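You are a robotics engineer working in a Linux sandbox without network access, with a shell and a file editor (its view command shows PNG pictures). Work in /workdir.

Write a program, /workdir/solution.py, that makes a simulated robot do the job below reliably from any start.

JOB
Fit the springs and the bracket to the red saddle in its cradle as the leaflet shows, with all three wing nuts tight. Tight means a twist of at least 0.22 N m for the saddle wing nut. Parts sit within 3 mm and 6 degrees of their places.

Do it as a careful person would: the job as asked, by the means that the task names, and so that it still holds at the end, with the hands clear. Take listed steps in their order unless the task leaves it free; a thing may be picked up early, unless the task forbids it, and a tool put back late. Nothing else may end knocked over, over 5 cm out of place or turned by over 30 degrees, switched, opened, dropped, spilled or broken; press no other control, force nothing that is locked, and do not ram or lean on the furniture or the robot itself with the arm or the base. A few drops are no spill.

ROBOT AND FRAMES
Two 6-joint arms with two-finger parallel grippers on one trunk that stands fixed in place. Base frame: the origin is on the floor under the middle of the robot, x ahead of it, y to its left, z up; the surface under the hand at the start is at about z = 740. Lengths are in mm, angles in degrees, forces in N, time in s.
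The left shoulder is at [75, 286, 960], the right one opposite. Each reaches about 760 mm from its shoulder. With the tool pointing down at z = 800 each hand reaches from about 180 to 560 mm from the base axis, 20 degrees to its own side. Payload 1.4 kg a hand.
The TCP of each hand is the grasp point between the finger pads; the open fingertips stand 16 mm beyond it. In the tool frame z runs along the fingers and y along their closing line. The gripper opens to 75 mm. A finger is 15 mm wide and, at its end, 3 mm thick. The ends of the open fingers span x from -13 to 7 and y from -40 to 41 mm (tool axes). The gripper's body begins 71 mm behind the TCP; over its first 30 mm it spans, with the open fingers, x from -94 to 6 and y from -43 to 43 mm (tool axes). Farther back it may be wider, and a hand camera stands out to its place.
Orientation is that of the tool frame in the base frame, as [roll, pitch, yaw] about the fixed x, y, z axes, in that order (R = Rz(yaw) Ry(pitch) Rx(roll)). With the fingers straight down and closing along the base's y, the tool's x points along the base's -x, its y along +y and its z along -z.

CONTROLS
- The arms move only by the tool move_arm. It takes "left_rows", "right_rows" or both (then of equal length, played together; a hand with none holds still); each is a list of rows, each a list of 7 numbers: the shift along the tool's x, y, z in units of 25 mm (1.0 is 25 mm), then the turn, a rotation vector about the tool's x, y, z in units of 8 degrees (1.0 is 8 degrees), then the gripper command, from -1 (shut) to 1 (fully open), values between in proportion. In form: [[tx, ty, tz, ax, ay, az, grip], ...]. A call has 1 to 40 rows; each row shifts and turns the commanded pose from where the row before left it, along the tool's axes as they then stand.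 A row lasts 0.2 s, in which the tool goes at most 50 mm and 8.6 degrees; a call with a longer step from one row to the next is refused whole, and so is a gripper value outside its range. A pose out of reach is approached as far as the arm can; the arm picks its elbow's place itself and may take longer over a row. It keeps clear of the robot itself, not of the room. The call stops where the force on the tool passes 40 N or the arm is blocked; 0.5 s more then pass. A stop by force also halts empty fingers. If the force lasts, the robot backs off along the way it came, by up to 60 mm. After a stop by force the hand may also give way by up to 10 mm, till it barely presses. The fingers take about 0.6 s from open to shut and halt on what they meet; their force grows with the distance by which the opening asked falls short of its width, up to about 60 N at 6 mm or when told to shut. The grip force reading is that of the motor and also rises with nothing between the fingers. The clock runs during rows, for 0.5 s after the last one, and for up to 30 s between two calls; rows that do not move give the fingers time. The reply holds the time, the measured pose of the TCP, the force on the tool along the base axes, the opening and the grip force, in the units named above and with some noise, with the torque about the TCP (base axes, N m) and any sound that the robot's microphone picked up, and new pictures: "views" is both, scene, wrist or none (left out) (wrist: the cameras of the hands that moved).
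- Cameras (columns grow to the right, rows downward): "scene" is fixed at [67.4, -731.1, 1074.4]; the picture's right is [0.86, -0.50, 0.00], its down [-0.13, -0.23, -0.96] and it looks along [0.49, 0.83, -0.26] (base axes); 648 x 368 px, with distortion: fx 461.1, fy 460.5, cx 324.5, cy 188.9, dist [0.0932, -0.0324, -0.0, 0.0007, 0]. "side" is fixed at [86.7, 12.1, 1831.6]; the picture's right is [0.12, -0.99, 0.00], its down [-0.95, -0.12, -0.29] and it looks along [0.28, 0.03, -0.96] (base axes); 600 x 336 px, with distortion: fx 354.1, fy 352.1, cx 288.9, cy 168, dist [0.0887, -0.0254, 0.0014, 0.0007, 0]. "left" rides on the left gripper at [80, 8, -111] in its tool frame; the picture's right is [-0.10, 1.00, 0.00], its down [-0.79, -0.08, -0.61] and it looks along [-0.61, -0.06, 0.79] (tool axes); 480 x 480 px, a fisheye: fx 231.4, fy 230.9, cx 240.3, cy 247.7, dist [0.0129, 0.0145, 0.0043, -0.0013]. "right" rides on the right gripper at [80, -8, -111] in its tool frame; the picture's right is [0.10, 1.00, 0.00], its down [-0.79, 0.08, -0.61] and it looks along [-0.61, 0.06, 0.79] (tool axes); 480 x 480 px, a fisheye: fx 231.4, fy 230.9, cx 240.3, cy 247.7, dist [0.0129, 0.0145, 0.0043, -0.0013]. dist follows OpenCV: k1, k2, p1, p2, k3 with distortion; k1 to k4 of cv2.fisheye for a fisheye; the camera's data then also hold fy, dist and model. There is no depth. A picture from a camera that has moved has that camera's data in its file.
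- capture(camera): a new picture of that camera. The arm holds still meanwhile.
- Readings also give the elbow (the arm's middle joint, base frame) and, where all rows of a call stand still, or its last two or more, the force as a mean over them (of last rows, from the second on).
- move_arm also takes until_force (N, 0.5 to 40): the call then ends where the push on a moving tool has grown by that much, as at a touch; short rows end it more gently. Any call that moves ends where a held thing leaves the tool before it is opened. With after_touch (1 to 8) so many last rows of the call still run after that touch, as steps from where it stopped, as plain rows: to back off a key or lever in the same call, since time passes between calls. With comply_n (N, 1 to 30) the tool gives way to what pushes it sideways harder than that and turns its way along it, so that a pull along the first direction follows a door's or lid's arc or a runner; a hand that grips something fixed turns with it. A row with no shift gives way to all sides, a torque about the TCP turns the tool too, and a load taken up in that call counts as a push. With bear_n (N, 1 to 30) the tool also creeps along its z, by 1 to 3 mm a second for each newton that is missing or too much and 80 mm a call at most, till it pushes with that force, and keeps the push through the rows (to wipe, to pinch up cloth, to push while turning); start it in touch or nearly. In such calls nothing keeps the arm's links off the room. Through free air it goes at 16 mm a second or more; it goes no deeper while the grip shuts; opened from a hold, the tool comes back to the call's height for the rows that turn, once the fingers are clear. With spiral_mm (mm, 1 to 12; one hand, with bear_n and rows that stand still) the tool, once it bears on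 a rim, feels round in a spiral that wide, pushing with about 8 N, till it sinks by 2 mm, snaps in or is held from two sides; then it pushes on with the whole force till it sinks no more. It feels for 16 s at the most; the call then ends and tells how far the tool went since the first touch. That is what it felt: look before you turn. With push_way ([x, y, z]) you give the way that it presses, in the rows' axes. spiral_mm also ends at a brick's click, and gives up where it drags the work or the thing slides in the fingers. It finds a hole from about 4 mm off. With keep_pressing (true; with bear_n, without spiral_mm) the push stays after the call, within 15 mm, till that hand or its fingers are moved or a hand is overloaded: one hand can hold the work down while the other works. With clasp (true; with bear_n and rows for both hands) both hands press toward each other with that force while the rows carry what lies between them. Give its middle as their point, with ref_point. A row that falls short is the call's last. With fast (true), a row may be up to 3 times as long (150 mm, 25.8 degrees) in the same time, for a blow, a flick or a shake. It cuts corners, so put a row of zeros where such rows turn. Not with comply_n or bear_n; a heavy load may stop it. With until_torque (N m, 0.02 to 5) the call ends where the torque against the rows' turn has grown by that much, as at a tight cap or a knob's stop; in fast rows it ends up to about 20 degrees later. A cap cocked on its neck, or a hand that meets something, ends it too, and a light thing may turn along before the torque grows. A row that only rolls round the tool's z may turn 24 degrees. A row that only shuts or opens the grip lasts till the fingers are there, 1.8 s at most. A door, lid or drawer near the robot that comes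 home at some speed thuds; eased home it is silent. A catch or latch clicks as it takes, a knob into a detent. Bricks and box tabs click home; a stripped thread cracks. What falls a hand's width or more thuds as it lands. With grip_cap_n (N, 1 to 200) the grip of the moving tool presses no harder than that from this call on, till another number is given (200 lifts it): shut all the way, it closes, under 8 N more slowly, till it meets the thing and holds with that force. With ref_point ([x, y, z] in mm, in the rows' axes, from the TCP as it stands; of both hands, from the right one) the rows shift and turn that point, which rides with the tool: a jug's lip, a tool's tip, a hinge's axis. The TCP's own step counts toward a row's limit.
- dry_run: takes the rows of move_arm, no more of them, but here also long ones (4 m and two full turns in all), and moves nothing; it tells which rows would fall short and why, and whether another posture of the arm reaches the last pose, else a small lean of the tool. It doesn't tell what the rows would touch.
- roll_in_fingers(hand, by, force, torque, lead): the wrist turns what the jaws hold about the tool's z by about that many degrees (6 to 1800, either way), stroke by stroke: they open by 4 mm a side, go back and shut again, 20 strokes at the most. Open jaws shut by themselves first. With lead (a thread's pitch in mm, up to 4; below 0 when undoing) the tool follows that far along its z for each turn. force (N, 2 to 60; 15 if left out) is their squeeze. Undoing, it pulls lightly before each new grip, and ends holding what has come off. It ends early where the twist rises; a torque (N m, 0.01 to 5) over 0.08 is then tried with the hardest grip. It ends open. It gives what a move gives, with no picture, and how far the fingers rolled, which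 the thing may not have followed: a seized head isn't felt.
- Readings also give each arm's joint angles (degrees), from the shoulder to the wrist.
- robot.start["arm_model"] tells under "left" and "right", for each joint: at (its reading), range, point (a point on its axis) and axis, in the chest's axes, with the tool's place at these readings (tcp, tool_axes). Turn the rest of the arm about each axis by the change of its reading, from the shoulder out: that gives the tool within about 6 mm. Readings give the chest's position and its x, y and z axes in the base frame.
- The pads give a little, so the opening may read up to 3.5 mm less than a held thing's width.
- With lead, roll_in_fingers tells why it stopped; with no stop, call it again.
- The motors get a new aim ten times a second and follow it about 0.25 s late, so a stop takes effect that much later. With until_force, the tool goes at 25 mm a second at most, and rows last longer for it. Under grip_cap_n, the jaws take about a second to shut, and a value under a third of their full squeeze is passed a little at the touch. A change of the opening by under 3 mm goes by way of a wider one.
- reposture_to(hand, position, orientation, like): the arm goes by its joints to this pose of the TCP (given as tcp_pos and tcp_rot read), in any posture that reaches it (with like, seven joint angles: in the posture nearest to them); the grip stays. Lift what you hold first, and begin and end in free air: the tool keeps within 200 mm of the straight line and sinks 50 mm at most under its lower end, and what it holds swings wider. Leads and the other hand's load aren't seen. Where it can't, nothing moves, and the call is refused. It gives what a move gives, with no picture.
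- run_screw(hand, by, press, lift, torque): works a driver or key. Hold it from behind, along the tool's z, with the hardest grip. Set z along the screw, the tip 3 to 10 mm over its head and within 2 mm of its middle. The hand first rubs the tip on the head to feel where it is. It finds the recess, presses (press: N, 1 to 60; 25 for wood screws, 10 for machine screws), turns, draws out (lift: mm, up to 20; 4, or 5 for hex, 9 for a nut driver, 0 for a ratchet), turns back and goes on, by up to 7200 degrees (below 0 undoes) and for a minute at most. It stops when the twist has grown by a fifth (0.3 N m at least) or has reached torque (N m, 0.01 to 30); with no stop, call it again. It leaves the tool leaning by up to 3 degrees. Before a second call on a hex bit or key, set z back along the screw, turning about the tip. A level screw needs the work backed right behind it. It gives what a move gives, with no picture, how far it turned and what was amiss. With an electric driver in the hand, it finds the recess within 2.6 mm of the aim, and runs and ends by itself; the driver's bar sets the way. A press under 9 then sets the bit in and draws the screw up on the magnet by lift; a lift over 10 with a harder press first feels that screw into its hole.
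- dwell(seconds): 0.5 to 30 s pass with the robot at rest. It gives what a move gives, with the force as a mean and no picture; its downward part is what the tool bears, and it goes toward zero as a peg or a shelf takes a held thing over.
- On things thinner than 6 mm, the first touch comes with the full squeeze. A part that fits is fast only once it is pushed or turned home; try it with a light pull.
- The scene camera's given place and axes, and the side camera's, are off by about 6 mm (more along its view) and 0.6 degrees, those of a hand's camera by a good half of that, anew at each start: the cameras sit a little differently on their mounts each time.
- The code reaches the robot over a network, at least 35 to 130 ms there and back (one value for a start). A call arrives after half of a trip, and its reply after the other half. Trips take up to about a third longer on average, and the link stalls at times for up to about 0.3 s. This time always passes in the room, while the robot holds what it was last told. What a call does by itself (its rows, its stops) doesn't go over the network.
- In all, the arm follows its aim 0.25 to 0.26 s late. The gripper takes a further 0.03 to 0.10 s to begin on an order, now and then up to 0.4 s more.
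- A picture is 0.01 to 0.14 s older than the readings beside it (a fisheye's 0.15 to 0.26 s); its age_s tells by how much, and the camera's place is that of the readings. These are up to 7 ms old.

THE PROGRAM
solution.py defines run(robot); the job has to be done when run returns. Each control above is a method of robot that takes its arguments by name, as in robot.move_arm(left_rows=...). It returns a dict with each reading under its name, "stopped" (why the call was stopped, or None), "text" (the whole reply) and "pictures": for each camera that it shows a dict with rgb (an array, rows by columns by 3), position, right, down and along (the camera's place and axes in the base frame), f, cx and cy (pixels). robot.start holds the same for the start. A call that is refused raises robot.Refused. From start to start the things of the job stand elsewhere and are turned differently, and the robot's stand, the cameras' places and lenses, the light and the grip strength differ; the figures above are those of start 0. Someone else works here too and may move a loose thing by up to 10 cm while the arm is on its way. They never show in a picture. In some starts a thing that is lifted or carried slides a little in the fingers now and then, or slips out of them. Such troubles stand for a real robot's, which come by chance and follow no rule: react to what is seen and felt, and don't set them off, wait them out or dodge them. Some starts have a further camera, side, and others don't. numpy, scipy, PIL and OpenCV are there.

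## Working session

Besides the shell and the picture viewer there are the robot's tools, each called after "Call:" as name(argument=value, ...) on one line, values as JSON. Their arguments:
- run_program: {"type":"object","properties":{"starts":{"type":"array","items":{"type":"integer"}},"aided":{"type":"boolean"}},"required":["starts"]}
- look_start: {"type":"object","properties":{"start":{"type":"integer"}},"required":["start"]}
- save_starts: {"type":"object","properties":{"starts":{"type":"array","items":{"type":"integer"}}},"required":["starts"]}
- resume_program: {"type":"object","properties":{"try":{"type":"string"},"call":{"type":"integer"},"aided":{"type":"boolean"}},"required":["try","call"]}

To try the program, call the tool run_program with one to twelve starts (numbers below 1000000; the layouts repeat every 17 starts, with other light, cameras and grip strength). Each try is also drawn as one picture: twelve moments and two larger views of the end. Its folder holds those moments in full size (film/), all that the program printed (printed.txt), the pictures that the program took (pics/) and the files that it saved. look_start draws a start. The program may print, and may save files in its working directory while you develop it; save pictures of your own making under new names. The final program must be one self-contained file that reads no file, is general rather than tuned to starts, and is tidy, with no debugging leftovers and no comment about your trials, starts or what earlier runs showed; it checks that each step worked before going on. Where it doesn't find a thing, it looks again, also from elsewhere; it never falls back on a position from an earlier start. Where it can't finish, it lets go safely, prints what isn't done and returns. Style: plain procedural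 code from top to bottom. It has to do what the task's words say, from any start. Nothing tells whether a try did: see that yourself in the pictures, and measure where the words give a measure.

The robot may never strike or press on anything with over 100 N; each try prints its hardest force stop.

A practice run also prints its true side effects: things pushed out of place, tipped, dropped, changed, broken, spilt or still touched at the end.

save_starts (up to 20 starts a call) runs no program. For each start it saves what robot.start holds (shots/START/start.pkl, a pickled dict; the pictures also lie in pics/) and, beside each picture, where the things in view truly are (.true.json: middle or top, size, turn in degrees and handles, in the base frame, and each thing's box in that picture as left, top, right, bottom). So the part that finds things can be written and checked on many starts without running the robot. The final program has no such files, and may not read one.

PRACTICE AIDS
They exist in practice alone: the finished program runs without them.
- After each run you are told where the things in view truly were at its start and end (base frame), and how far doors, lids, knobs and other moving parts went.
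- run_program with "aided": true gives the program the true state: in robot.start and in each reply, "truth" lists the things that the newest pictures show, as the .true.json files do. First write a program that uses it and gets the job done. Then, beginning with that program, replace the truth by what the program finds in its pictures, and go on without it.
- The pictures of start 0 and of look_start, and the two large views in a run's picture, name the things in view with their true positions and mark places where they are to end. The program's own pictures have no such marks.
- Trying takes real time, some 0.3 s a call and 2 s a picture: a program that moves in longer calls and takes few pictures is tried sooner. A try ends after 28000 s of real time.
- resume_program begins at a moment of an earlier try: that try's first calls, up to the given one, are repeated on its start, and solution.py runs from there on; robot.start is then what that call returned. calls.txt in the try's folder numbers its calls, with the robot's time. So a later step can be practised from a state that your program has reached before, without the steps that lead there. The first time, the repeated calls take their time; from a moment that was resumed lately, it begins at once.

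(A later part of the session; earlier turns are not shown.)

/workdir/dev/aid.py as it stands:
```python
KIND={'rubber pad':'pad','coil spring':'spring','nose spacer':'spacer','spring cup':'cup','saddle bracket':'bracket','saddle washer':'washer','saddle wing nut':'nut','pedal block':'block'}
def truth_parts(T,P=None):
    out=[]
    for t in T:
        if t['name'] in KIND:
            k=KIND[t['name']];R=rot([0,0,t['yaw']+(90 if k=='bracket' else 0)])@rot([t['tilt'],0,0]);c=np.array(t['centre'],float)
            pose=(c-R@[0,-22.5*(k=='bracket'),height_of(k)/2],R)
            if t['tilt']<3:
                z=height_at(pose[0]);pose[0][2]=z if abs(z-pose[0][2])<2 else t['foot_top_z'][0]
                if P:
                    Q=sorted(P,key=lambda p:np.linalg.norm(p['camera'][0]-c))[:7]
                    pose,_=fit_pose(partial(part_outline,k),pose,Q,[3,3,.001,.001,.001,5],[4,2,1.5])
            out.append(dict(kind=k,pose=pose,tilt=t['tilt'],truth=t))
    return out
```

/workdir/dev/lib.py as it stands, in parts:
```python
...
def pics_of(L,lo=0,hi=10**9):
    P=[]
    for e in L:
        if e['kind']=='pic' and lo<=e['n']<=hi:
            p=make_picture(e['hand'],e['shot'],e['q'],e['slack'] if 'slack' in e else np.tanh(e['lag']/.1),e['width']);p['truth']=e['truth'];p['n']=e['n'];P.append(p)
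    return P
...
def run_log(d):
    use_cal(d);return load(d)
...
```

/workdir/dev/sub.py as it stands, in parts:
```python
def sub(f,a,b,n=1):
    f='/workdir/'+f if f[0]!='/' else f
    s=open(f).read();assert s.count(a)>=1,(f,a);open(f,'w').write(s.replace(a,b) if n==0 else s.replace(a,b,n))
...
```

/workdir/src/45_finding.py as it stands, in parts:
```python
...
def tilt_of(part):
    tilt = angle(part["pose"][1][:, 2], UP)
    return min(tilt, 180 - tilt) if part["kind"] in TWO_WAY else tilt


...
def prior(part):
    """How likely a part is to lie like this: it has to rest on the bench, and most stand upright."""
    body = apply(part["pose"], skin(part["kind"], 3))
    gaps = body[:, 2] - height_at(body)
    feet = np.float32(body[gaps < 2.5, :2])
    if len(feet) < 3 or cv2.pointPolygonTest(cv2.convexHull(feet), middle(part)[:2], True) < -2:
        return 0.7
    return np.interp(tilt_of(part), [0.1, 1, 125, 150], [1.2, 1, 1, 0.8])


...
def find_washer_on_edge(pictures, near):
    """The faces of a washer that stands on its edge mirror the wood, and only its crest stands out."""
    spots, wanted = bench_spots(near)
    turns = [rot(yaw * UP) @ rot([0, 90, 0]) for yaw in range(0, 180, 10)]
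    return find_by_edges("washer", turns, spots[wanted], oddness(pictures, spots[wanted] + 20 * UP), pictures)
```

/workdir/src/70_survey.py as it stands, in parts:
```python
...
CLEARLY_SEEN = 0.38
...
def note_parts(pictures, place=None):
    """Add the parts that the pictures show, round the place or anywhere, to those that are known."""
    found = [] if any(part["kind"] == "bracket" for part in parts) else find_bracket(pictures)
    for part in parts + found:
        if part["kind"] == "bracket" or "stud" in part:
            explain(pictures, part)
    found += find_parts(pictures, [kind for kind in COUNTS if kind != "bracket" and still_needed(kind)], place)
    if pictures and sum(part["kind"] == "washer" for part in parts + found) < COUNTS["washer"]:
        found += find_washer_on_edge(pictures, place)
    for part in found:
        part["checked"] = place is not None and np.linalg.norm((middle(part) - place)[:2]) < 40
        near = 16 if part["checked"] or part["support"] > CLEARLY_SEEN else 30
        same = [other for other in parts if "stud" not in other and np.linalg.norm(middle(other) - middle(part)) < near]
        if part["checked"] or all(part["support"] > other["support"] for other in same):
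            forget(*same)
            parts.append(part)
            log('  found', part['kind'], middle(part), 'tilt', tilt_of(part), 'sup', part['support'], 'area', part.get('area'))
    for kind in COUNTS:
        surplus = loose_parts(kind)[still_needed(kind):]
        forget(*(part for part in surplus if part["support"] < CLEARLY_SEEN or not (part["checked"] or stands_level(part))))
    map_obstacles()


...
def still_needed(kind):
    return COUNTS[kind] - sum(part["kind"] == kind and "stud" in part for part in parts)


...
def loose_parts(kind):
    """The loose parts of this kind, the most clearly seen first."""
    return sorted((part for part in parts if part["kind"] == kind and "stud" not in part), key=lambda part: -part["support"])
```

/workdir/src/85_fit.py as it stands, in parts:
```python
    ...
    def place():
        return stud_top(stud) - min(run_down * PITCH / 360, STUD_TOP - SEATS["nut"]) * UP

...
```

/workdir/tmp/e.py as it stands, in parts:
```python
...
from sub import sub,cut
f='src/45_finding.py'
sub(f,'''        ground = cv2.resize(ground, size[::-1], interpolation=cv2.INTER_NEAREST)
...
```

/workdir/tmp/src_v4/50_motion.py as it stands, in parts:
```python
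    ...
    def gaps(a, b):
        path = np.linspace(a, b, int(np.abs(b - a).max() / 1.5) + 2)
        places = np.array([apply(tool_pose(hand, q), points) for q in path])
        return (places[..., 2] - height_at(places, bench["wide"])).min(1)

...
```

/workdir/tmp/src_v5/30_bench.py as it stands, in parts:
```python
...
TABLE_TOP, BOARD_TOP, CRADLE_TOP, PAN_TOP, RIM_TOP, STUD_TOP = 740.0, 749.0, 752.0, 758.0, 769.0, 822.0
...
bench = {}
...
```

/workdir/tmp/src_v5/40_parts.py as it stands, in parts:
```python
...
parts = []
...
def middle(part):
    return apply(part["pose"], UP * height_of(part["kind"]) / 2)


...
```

```bash
cd /workdir; cat dev/t_look.py; cat src/90_job.py; grep -n "LOOK\|found\|LOST\|RETRY" runs/017_start269/log.txt | sed -n 14,60p
```

```text
# replay the close looks of runs against the truth: python dev/t_look.py RUNS|0|1 [-v]
import sys,re;sys.path.insert(0,'dev')
from lib import *
exec(open('dev/aid.py').read())
V='-v' in sys.argv
import lib;lib.log=lambda *a:print(*a) if 'edges' in a[0] else 0
A=[a for a in sys.argv[1:] if a[0]!='-']
R14=[r for r in sorted(os.listdir('runs')) if r[:3] in os.environ.get('RUNS','017').split()]
tot=np.zeros(4,int)
for d in (R14[int(A[0])::2] if A[0] in '01' else A[:1]):
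    L=run_log(d)
    looks=[(int(m[1]),np.array(m[2].split(),float)) for m in re.finditer(r'\[(\d+) \d+\] LOOK \[(.*?)\]',open(f'runs/{d}/log.txt').read())]
    seen=[]
    for n,place in looks:
        if len(A)>1 and str(n) not in A[1:]: continue
        if sum(np.linalg.norm(place-s)<10 for s in seen)>1: continue
        seen.append(place)
        st=[e for e in L if e['kind']=='state' and e['n']<=n][-1]
        parts[:]=[dict(p) for p in st['parts']];bench.update(st['bench']);bench['saddle']=bench['rest']
        P=pics_of(L,n+1,n+14)[:4]
        if len(P)<2: continue
        T={}
        for p in P:
            for t in p['truth']:
                if t['name'] in KIND and not any(k[0]==t['name'] and np.abs(np.array(k[1])-t['centre']).max()<4 for k in T): T[t['name'],tuple(t['centre'])]=t
        if not T: continue
        T=list(T.values());place=np.r_[place[:2],BOARD_TOP+8]
        parts[:]=[p for p in parts if 'stud' in p or p['kind']=='bracket' or (np.linalg.norm((middle(p)-place)[:2])>10 and any(np.linalg.norm(t['centre']-middle(p))<8 for t in T))]
        old=list(parts);DBG.clear();note_parts(P,place);F=[p for p in parts if not any(p is o for o in old)]
        sh=lambda g:'%s%s d%d t%.0f g%.0f s%.2f'%(g['kind'],middle(g).round().astype(int).tolist(),np.linalg.norm((middle(g)-place)[:2]),tilt_of(g),g.get('area',0),g['support'])
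        out=[];used=set()
        for g in F:
            i=min(range(len(T)),key=lambda i:np.linalg.norm(T[i]['centre']-middle(g)));t=T[i];e=np.linalg.norm(t['centre']-middle(g))
            tl=tilt_of(g);tt=min(t['tilt'],180-t['tilt']) if g['kind'] in TWO_WAY else t['tilt']
            ok=KIND[t['name']]==g['kind'] and e<7 and abs(tl-tt)<10
            if e<15: used.add(i)
            tot[0 if ok else 1 if e<15 else 2]+=1
            if V or not ok: out.append('  '+sh(g)+(' TRUE %s %s %d'%(KIND[t['name']],t['centre'],t['tilt']) if e<25 else ' FALSE'))
        for i,t in enumerate(T):
            if i not in used and np.linalg.norm((t['centre']-place)[:2])<70 and 'bracket' not in t['name'] and not any(np.linalg.norm(t['centre']-middle(p))<15 for p in parts):
                out.append('  MISSED %s %s t%d d%d'%(t['name'],t['centre'],t['tilt'],np.linalg.norm((t['centre']-place)[:2])));tot[3]+=1
        if V: out+=['     %s: %s'%(p.round(),sh(k)) for p,k in DBG if 'area' in k and np.linalg.norm((p-place)[:2])<50]
        if out: print(d[4:],n,place[:2].round(),'\n'.join(out),flush=True)
print('ok, wrong, false, missed',tot)
# ---------------------------------------------------------------- the job
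# The leaflet's steps, as (part, stud).
STEPS = ([("pad", stud) for stud in range(3)] + [("spring", 0), ("spring", 1), ("spacer", NOSE)]
         + [("cup", 0), ("cup", 1), ("bracket", NOSE)] + list(product(("washer", "nut"), range(3))))


def make_room(robot, part, stud):
    """Clear away what keeps the fingers from a part, or else drag it nearer."""
    plan = part["kind"] != "bracket" and raking(part)
    others = [other for other in parts if other is not part and "stud" not in other]
    for other in sorted(others, key=lambda other: np.linalg.norm(middle(other) - middle(part)) - 4 * middle(other)[2])[:3]:
        forget(other)
        hinders = not plan or plan_for(part, stud, 0)[1]
        parts.append(other)
        grip = plan_for(other, stud, -50)[1]
        if hinders and grip:
            log('CLEAR', other['kind'], middle(other))
            return take(robot, other, grip) and set_down(robot, grip["hand"], stud)
    return rake(robot, part, *plan) if plan else look_again(robot, part)


def fit_part(robot, kind, stud):
    """Get a part of this kind onto the stud. Returns whether it is there."""
    detour, offsets = 8.5, [0, 40, -40]
    for part in parts:
        part["checked"] = False
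    for attempt in range(1, 30):
        if not loose_parts(kind) or attempt % 10 == 0:
            if not offsets:
                break
            search(robot, kind, offsets.pop(0))
            continue
        plans = [(*plan_for(part, stud, detour), part) for part in loose_parts(kind)[:still_needed(kind)]]
        score, grip, direct, part = max(plans, key=lambda plan: plan[0] + 60 * (height_at(middle(plan[3])) == PAN_TOP))
        log('PLAN', kind, stud, middle(part), 'tilt', tilt_of(part), *([grip['hand'], 'grip', grip['score'], 'lean', np.degrees(np.arcsin(-grip['tool'][1][2, 0])), 'w', grip['width'], direct, score] if grip else []))
        if not part["checked"] and not (part["support"] > CLEARLY_SEEN and stands_level(part)):
            look_again(robot, part)
        elif grip is None:
            make_room(robot, part, stud)
        elif take(robot, part, grip):
            if direct and put_on(robot, grip["hand"], stud):
                return True
            if not direct:
                set_down(robot, grip["hand"], stud)
                detour += 6
    return False


def prepare(robot):
    take_readings(robot.start)
    for hand in HANDS:
        set_aim(robot, hand, arms[hand]["q"])
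    pictures = survey(robot)
    if pictures:
        dump(kind='cal', error={h: arms[h]['error'] for h in HANDS}, frame=bench['frame'], saddle=bench['saddle'])
        note_parts(pictures)
    return bool(pictures)


def stand_clear(robot):
    """Put down whatever is still held, and take both open hands away from the work."""
    for hand in sorted(HANDS, key=lambda hand: tool_pose(hand)[0][2]):
        with suppress(robot.Refused):
            if arms[hand]["held"]:
                glide(robot, hand, shifted(tool_pose(hand), 70 * UP))
                set_down(robot, hand, NOSE)
            travel(robot, hand, PARKED[hand], FULL_OPENING)


def main(robot):
    todo = list(STEPS)
    if not prepare(robot):
        print("Not done: the red saddle was not found.")
        return
    checkpoint(todo)
    try:
        while todo and fit_part(robot, *todo[0]):
            todo.pop(0)
            checkpoint(todo)
        if not todo:
            log('RECHECK')
            nuts = [part for part in parts if "run_down" in part]
            todo = [("nut", nut["stud"]) for nut in nuts[::-1] if not tighten(robot, nut)]
    except robot.Refused as refusal:
        print("Refused:", refusal)
    stand_clear(robot)
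    if todo:
        print("Not done:", ", ".join(f"{kind} on stud {stud + 1}" for kind, stud in todo))
    log('LEFT', len(todo))
14:[63 139]   found nut [414.86  47.77 753.11] tilt 13.51 sup 0.57 area 159.37
15:[63 139]   found nut [445.04 -46.42 760.5 ] tilt 0.00 sup 0.64 area 154.04
104:[221 527] LOOK [347.05 466.49 768.25]
105:[231 559]   found spring [345.1  466.69 760.  ] tilt 0.00 sup 0.42 area 572.79
116:[250 600] LOOK [394.48 466.97 769.12]
117:[260 632]   found spring [394.   466.32 760.  ] tilt 0.00 sup 0.49 area 461.69
144:[301 725] LOST
145:[304 729] LOOK [ 334.53 -146.91  799.13]
146:[313 755]   found spring [ 360.2  -202.14  754.  ] tilt 90.00 sup 0.40 area 376.81
147:[313 755]   found washer [305.74 -14.43 750.  ] tilt 0.00 sup 0.68 area 87.76
149:[313 755] LOOK [ 360.2  -202.14  754.  ]
150:[321 782]   found spring [ 359.53 -202.5   754.  ] tilt 90.00 sup 0.33 area 457.79
151:[321 782]   found cup [ 389.09 -216.34  745.  ] tilt 0.00 sup 0.49 area 286.66
160:[337 814] LOOK [331.07 -46.61 769.15]
161:[346 843]   found spring [332.13 -46.52 769.  ] tilt 0.00 sup 0.40 area 595.73
198:[413 989] LOOK [ 389.09 -216.34  745.  ]
199:[422 1012]   found cup [ 393.9  -226.11  745.  ] tilt 0.00 sup 0.47 area 404.56
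314:[604 1413] LOOK [347.39  -1.96 754.12]
315:[615 1451]   found washer [347.56  -1.89 754.17] tilt 29.32 sup 0.70 area 205.21
316:[615 1451]   found nut [444.72 -46.11 760.5 ] tilt 0.00 sup 0.77 area 86.71
325:[632 1483] LOOK [ 295.09 -103.71  753.76]
326:[641 1511]   found washer [ 296.77 -103.81  750.  ] tilt 0.00 sup 0.52 area 217.38
451:[845 1909] LOOK [265.45  98.27 751.5 ]
452:[854 1938]   found nut [271.37 156.28 751.5 ] tilt 0.00 sup 0.65 area 160.75
543:[997 2225] LOOK [414.86  47.77 753.11]
544:[1007 2254]   found nut [414.79  48.29 753.98] tilt 11.54 sup 0.42 area 135.01
553:[1024 2286] LOOK [291.16 536.28 751.94]
554:[1033 2316]   found nut [286.21 533.6  751.5 ] tilt 0.00 sup 0.52 area 135.10
567:[1055 2360]   RETRY
```

```bash
cd /workdir; export OMP_NUM_THREADS=1 OPENBLAS_NUM_THREADS=1; cat > tmp/dbg.py <<'E'
import sys,re;sys.path.insert(0,'dev')
from lib import *
import lib
exec(open('dev/aid.py').read())
d='017_start269';L=run_log(d);n=304;place=np.r_[334.5,-146.9,BOARD_TOP+8]
st=[e for e in L if e['kind']=='state' and e['n']<=n][-1]
parts[:]=[dict(p) for p in st['parts'] if 'stud' in p or p['kind']=='bracket'];bench.update(st['bench']);bench['saddle']=bench['rest']
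print([(p['kind'],p.get('stud')) for p in parts])
P=pics_of(L,n+1,n+14)[:4]
old=lib.identify
def idf(place,kinds,pictures):
    r=old(place,kinds,pictures);print(place.round(),kinds,r and (r['kind'],middle(r).round(),tilt_of(r),r['support'],r['area'],r['floor']));return r
lib.identify=idf
oc=lib.coiled
def co(t,v):
    r=oc(t,v);print('   coiled',t['kind'],middle(t).round(),round(tilt_of(t)),round(t['support'],2),r);return r
lib.coiled=co
note_parts(P,place)
print([(p['kind'],middle(p).round()) for p in parts])
E
python tmp/dbg.py; sed -n 1,40p dev/lib.py
```

```text
[('bracket', None), ('pad', 0), ('pad', 1), ('pad', 2), ('spring', 0)]
   coiled spring [ 360. -201.  760.] 61 0.28 True
   coiled spring [ 359. -200.  754.] 90 0.27 True
   coiled spring [ 364. -205.  753.] 90 0.26 True
   coiled spring [ 363. -204.  754.] 90 0.27 True
   coiled spacer [ 366. -205.  751.] 88 0.33 True
   coiled spacer [ 365. -203.  753.] 90 0.29 True
   coiled spacer [ 358. -198.  759.] 66 0.31 True
   coiled spacer [ 357. -198.  753.] 90 0.3 True
   coiled spring [ 359. -197.  763.] 46 0.24 True
   coiled spring [ 357. -197.  754.] 90 0.25 True
   coiled spacer [ 357. -196.  764.] 41 0.24 True
   coiled spacer [ 356. -195.  753.] 90 0.31 True
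[ 367. -203.  752.] ['spring', 'spacer', 'cup', 'washer', 'nut'] ('spring', array([ 368., -205.,  750.]), 86.78846334711872, 0.36254311380633225, 410.06475830078125, None)
[322. -86. 752.] ['spring', 'spacer', 'cup', 'washer', 'nut'] ('washer', array([321., -86., 750.]), 0.0001627374092794638, 0.5137657718202945, 216.92251586914062, 749.0)
   coiled spacer [324. -19. 763.] 90 0.18 False
   coiled spacer [324. -19. 762.] 90 0.17 False
[310. -26. 761.] ['spring', 'spacer', 'cup', 'washer', 'nut'] ('washer', array([306., -14., 750.]), 0.00016198990979623745, 0.6758991487325654, 87.75749969482422, 749.0)
[('bracket', array([440., 564., 777.])), ('pad', array([475., 303., 765.])), ('pad', array([358., 301., 764.])), ('pad', array([416., 118., 765.])), ('spring', array([474., 301., 785.])), ('washer', array([321., -86., 750.])), ('washer', array([306., -14., 750.])), ('washer', array([ 372., -195.,  751.]))]
import pickle,glob,time,sys,json,os
for _f in sorted(glob.glob('/workdir/src/*.py')): exec(compile(open(_f).read(),_f,'exec'))
np.set_printoptions(suppress=True, precision=2, linewidth=200)
def rd(r,h): return np.array(r[h+'_tcp_pos'],float),Rotation.from_euler('xyz',r[h+'_tcp_rot'],degrees=True).as_matrix()
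def old_pics(s,cal=True,run='004'):
    L=pickle.load(open(f'/workdir/runs/{run}_start{s}/log.pkl','rb'));P=[];T={}
    for h in HANDS: arms[h]['error']=pickle.load(open(f'/workdir/tmp/cal{s}.pkl','rb'))[h] if cal else USUAL_ERROR.copy()
    for e in L:
        h=e['hand'];q=inverse(h,rd(e['read'],h));P.append(make_picture(h,e['pic'],q,np.tanh((inverse(h,e['cmd'])-q)/.1),e['read'][h+'_gripper_width']))
        for t in e['truth']:
            if not any(k[0]==t['name'] and np.abs(np.array(k[1])-t['centre']).max()<4 for k in T): T[(t['name'],tuple(t['centre']))]=t
    return P,list(T.values())
def grid_img(ims,cols):
    ims=list(ims)
    while len(ims)%cols: ims.append(ims[0]*0)
    return np.vstack([np.hstack(ims[i:i+cols]) for i in range(0,len(ims),cols)])
def zoom(p,X,size,n=600):
    e=p['camera'][0];d=unit(np.array(X,float)-e);r=unit(np.cross(d,UP));dn=np.cross(d,r)
    u=np.linspace(-size/2,size/2,n);g=X+u[None,:,None]*r+u[:,None,None]*dn
    return np.ascontiguousarray(sample(p['rgb'],project(p,g),cv2.INTER_LANCZOS4)[...,::-1])
def ortho(P,low,high,z,step=1.0,power=4):
    g=level_grid(low,high,z,step);acc=0;ws=1e-30
    for p in P:
        px=project(p,g);d=g-p['camera'][0];r=np.linalg.norm(d,axis=-1)
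        w=sample(cv2.erode(p['open'],np.ones((9,9))),px,cv2.INTER_NEAREST)*((-d[...,2]/r)/(r/200))**power
        acc=acc+sample(p['rgb'],px,cv2.INTER_CUBIC)*w[...,None];ws=ws+w
    return np.ascontiguousarray(np.uint8(acc/ws[...,None])[...,::-1])
def layout(s):
    T=[]
    for f in sorted(glob.glob(f'/workdir/shots/{s%17}/pics/*.true.json')):
        for t in json.load(open(f))['things']:
            if not any(k['name']==t['name'] and np.abs(np.array(k['centre'])-t['centre']).max()<4 for k in T): T.append(t)
    return T
def load(d):
    L=[]
    with open(f'/workdir/runs/{d}/log.pkl','rb') as f:
        while True:
            try: L.append(pickle.load(f))
            except Exception: return L
def pics_of(L,lo=0,hi=10**9):
```

```bash
cd /workdir; export OMP_NUM_THREADS=1 OPENBLAS_NUM_THREADS=1; cp -r src tmp/src_v6pre; python - <<'E'
import sys;sys.path.insert(0,'dev')
from sub import sub
sub('src/70_survey.py','''        found += find_washer_on_edge(pictures, place)
''','''        found += [washer for washer in find_washer_on_edge(pictures, place)
                  if all(np.linalg.norm(middle(washer) - middle(other)) > 25 for other in found)]
''')
sub('src/45_finding.py','''    if len(feet) < 3 or cv2''','''    if gaps.min() < -3 or len(feet) < 3 or cv2''')
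E
cat dev/sub.py; (timeout 280 python dev/t_look.py 0 > tmp/l0.txt 2>&1 & timeout 280 python dev/t_look.py 1 > tmp/l1.txt 2>&1; wait); cat tmp/l0.txt tmp/l1.txt
```

```text
def sub(f,a,b,n=1):
    f='/workdir/'+f if f[0]!='/' else f
    s=open(f).read();assert s.count(a)>=1,(f,a);open(f,'w').write(s.replace(a,b) if n==0 else s.replace(a,b,n))
def cut(f,a,b,new):
    s=open(f).read();i=s.index(a);j=s.index(b,i+1) if b else len(s);open(f,'w').write(s[:i]+new+s[j:])
start256 1194 [515.  19.]   MISSED saddle wing nut [514.0, 19.0, 831.0] t0 d1
start266 1022 [312. -96.]   nut[306, -94, 749] d6 t90 g128 s0.17 TRUE nut [311.0, -96.0, 751.0] 0
ok, wrong, false, missed [64  1  0  1]
start257 1024 [ 373. -335.]   nut[385, -328, 755] d13 t26 g166 s0.35 TRUE nut [381.0, -327.0, 754.0] 37
start260 183 [537.   2.]   spring[538, 5, 761] d3 t67 g468 s0.30 TRUE spring [535.0, 3.0, 762.0] 57
  by edges washer [ 186.25 -101.01  740.  ] 0.8260867029773911 0.35796644610743367 [ 187.69 -103.7   750.88] 0.2553011050460803
  by edges washer [ 288.25 -149.01  749.  ] 0.821751641685188 0.4237978860929415 [ 288.32 -149.68  760.4 ] 0.40172806167909375
start267 1041 [516. -81.]   MISSED saddle wing nut [515.0, -83.0, 831.0] t0 d1
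start269 304 [ 335. -147.]   MISSED coil spring [359.0, -203.0, 754.0] t90 d61
start269 413 [ 389. -216.]   MISSED pedal block [395.0, -285.0, 776.0] t0 d68
ok, wrong, false, missed [52  2  0  3]
```

```bash
cd /workdir; export OMP_NUM_THREADS=1 OPENBLAS_NUM_THREADS=1; python tmp/dbg.py | grep -v coiled; cat dev/aid.py | head -20
```

```text
[('bracket', None), ('pad', 0), ('pad', 1), ('pad', 2), ('spring', 0)]
[ 367. -203.  752.] ['spring', 'spacer', 'cup', 'washer', 'nut'] ('spring', array([ 363., -204.,  752.]), 87.26734463788108, 0.34168710909608885, 419.042236328125, None)
[322. -86. 752.] ['spring', 'spacer', 'cup', 'washer', 'nut'] ('washer', array([321., -86., 750.]), 0.0001627374092794638, 0.5137657718202945, 216.92251586914062, 749.0)
[310. -26. 761.] ['spring', 'spacer', 'cup', 'washer', 'nut'] ('washer', array([306., -14., 750.]), 0.00016198990979623745, 0.6758991487325654, 87.75749969482422, 749.0)
[('bracket', array([440., 564., 777.])), ('pad', array([475., 303., 765.])), ('pad', array([358., 301., 764.])), ('pad', array([416., 118., 765.])), ('spring', array([474., 301., 785.])), ('spring', array([ 363., -204.,  752.])), ('washer', array([321., -86., 750.])), ('washer', array([306., -14., 750.]))]
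KIND={'rubber pad':'pad','coil spring':'spring','nose spacer':'spacer','spring cup':'cup','saddle bracket':'bracket','saddle washer':'washer','saddle wing nut':'nut','pedal block':'block'}
def truth_parts(T,P=None):
    out=[]
    for t in T:
        if t['name'] in KIND:
            k=KIND[t['name']];R=rot([0,0,t['yaw']+(90 if k=='bracket' else 0)])@rot([t['tilt'],0,0]);c=np.array(t['centre'],float)
            pose=(c-R@[0,-22.5*(k=='bracket'),height_of(k)/2],R)
            if t['tilt']<3:
                z=height_at(pose[0]);pose[0][2]=z if abs(z-pose[0][2])<2 else t['foot_top_z'][0]
                if P:
                    Q=sorted(P,key=lambda p:np.linalg.norm(p['camera'][0]-c))[:7]
                    pose,_=fit_pose(partial(part_outline,k),pose,Q,[3,3,.001,.001,.001,5],[4,2,1.5])
            out.append(dict(kind=k,pose=pose,tilt=t['tilt'],truth=t))
    return out
```

```bash
cd /workdir; export OMP_NUM_THREADS=1 OPENBLAS_NUM_THREADS=1; sed 's/old=list(parts);DBG.clear();note_parts(P,place);/old=list(parts);print([(p["kind"],middle(p).round(),p.get("stud"),p.get("support")) for p in parts]);DBG.clear();note_parts(P,place);print([(p["kind"],middle(p).round(),p.get("stud"),p.get("support")) for p in parts]);/' dev/t_look.py > tmp/tl.py; python tmp/tl.py 017_start269 304 -v
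```

```text
[('bracket', array([440., 564., 777.]), None, 0.829348034918799), ('cup', array([ 546., -182.,  745.]), None, 0.649124717774595), ('spacer', array([525., -43., 771.]), None, 0.7153655804358743), ('cup', array([ 389., -216.,  745.]), None, 0.6571995496907422), ('washer', array([321., -86., 750.]), None, 0.6214821714987735), ('washer', array([347.,  -2., 754.]), None, 0.7730583662666435), ('washer', array([305., -12., 750.]), None, 0.5572740229364406), ('nut', array([265.,  98., 751.]), None, 0.6773171414296157), ('nut', array([415.,  48., 753.]), None, 0.5712624754941072), ('nut', array([445., -46., 760.]), None, 0.6421890069339513), ('pad', array([475., 303., 765.]), 0, None), ('pad', array([358., 301., 764.]), 1, None), ('pad', array([416., 118., 765.]), 2, None), ('spring', array([474., 301., 785.]), 0, None)]
[('bracket', array([440., 564., 777.]), None, 0.829348034918799), ('cup', array([ 546., -182.,  745.]), None, 0.649124717774595), ('spacer', array([525., -43., 771.]), None, 0.7153655804358743), ('cup', array([ 389., -216.,  745.]), None, 0.6571995496907422), ('washer', array([321., -86., 750.]), None, 0.6214821714987735), ('washer', array([347.,  -2., 754.]), None, 0.7730583662666435), ('nut', array([265.,  98., 751.]), None, 0.6773171414296157), ('nut', array([415.,  48., 753.]), None, 0.5712624754941072), ('nut', array([445., -46., 760.]), None, 0.6421890069339513), ('pad', array([475., 303., 765.]), 0, None), ('pad', array([358., 301., 764.]), 1, None), ('pad', array([416., 118., 765.]), 2, None), ('spring', array([474., 301., 785.]), 0, None), ('washer', array([306., -14., 750.]), None, 0.6758991487325654)]
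start269 304 [ 335. -147.]   washer[306, -14, 750] d135 t0 g88 s0.68 TRUE washer [304.0, -12.0, 750.0] 0
  MISSED coil spring [359.0, -203.0, 754.0] t90 d61
ok, wrong, false, missed [1 0 0 1]
```

```bash
cd /workdir; export OMP_NUM_THREADS=1 OPENBLAS_NUM_THREADS=1; python - <<'E'
import sys;sys.path.insert(0,'dev')
from sub import sub
sub('src/70_survey.py','''        near = 16 if part["checked"] or part["support"] > CLEARLY_SEEN else 30
''','''        missing = len(loose_parts(part["kind"])) < still_needed(part["kind"])
        near = 16 if part["checked"] or missing or part["support"] > CLEARLY_SEEN else 30
''')
E
python dev/t_look.py 017_start269 304 -v; rm -rf tmp/src_v6pre; cp -r src tmp/src_v6; dev/mk.sh; cat dev/mk.sh; python -c "import ast;ast.parse(open('solution.py').read())"; wc -l solution.py; grep -c RESUME solution.py
```

```text
start269 304 [ 335. -147.]   spring[363, -204, 752] d63 t87 g419 s0.34 TRUE spring [359.0, -203.0, 754.0] 90
  washer[306, -14, 750] d135 t0 g88 s0.68 TRUE washer [304.0, -12.0, 750.0] 0
ok, wrong, false, missed [2 0 0 0]
#!/bin/bash
cd /workdir; cat src/*.py dev/rec.py "$@" > solution.py; python -m py_compile solution.py
2416 solution.py
2
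```

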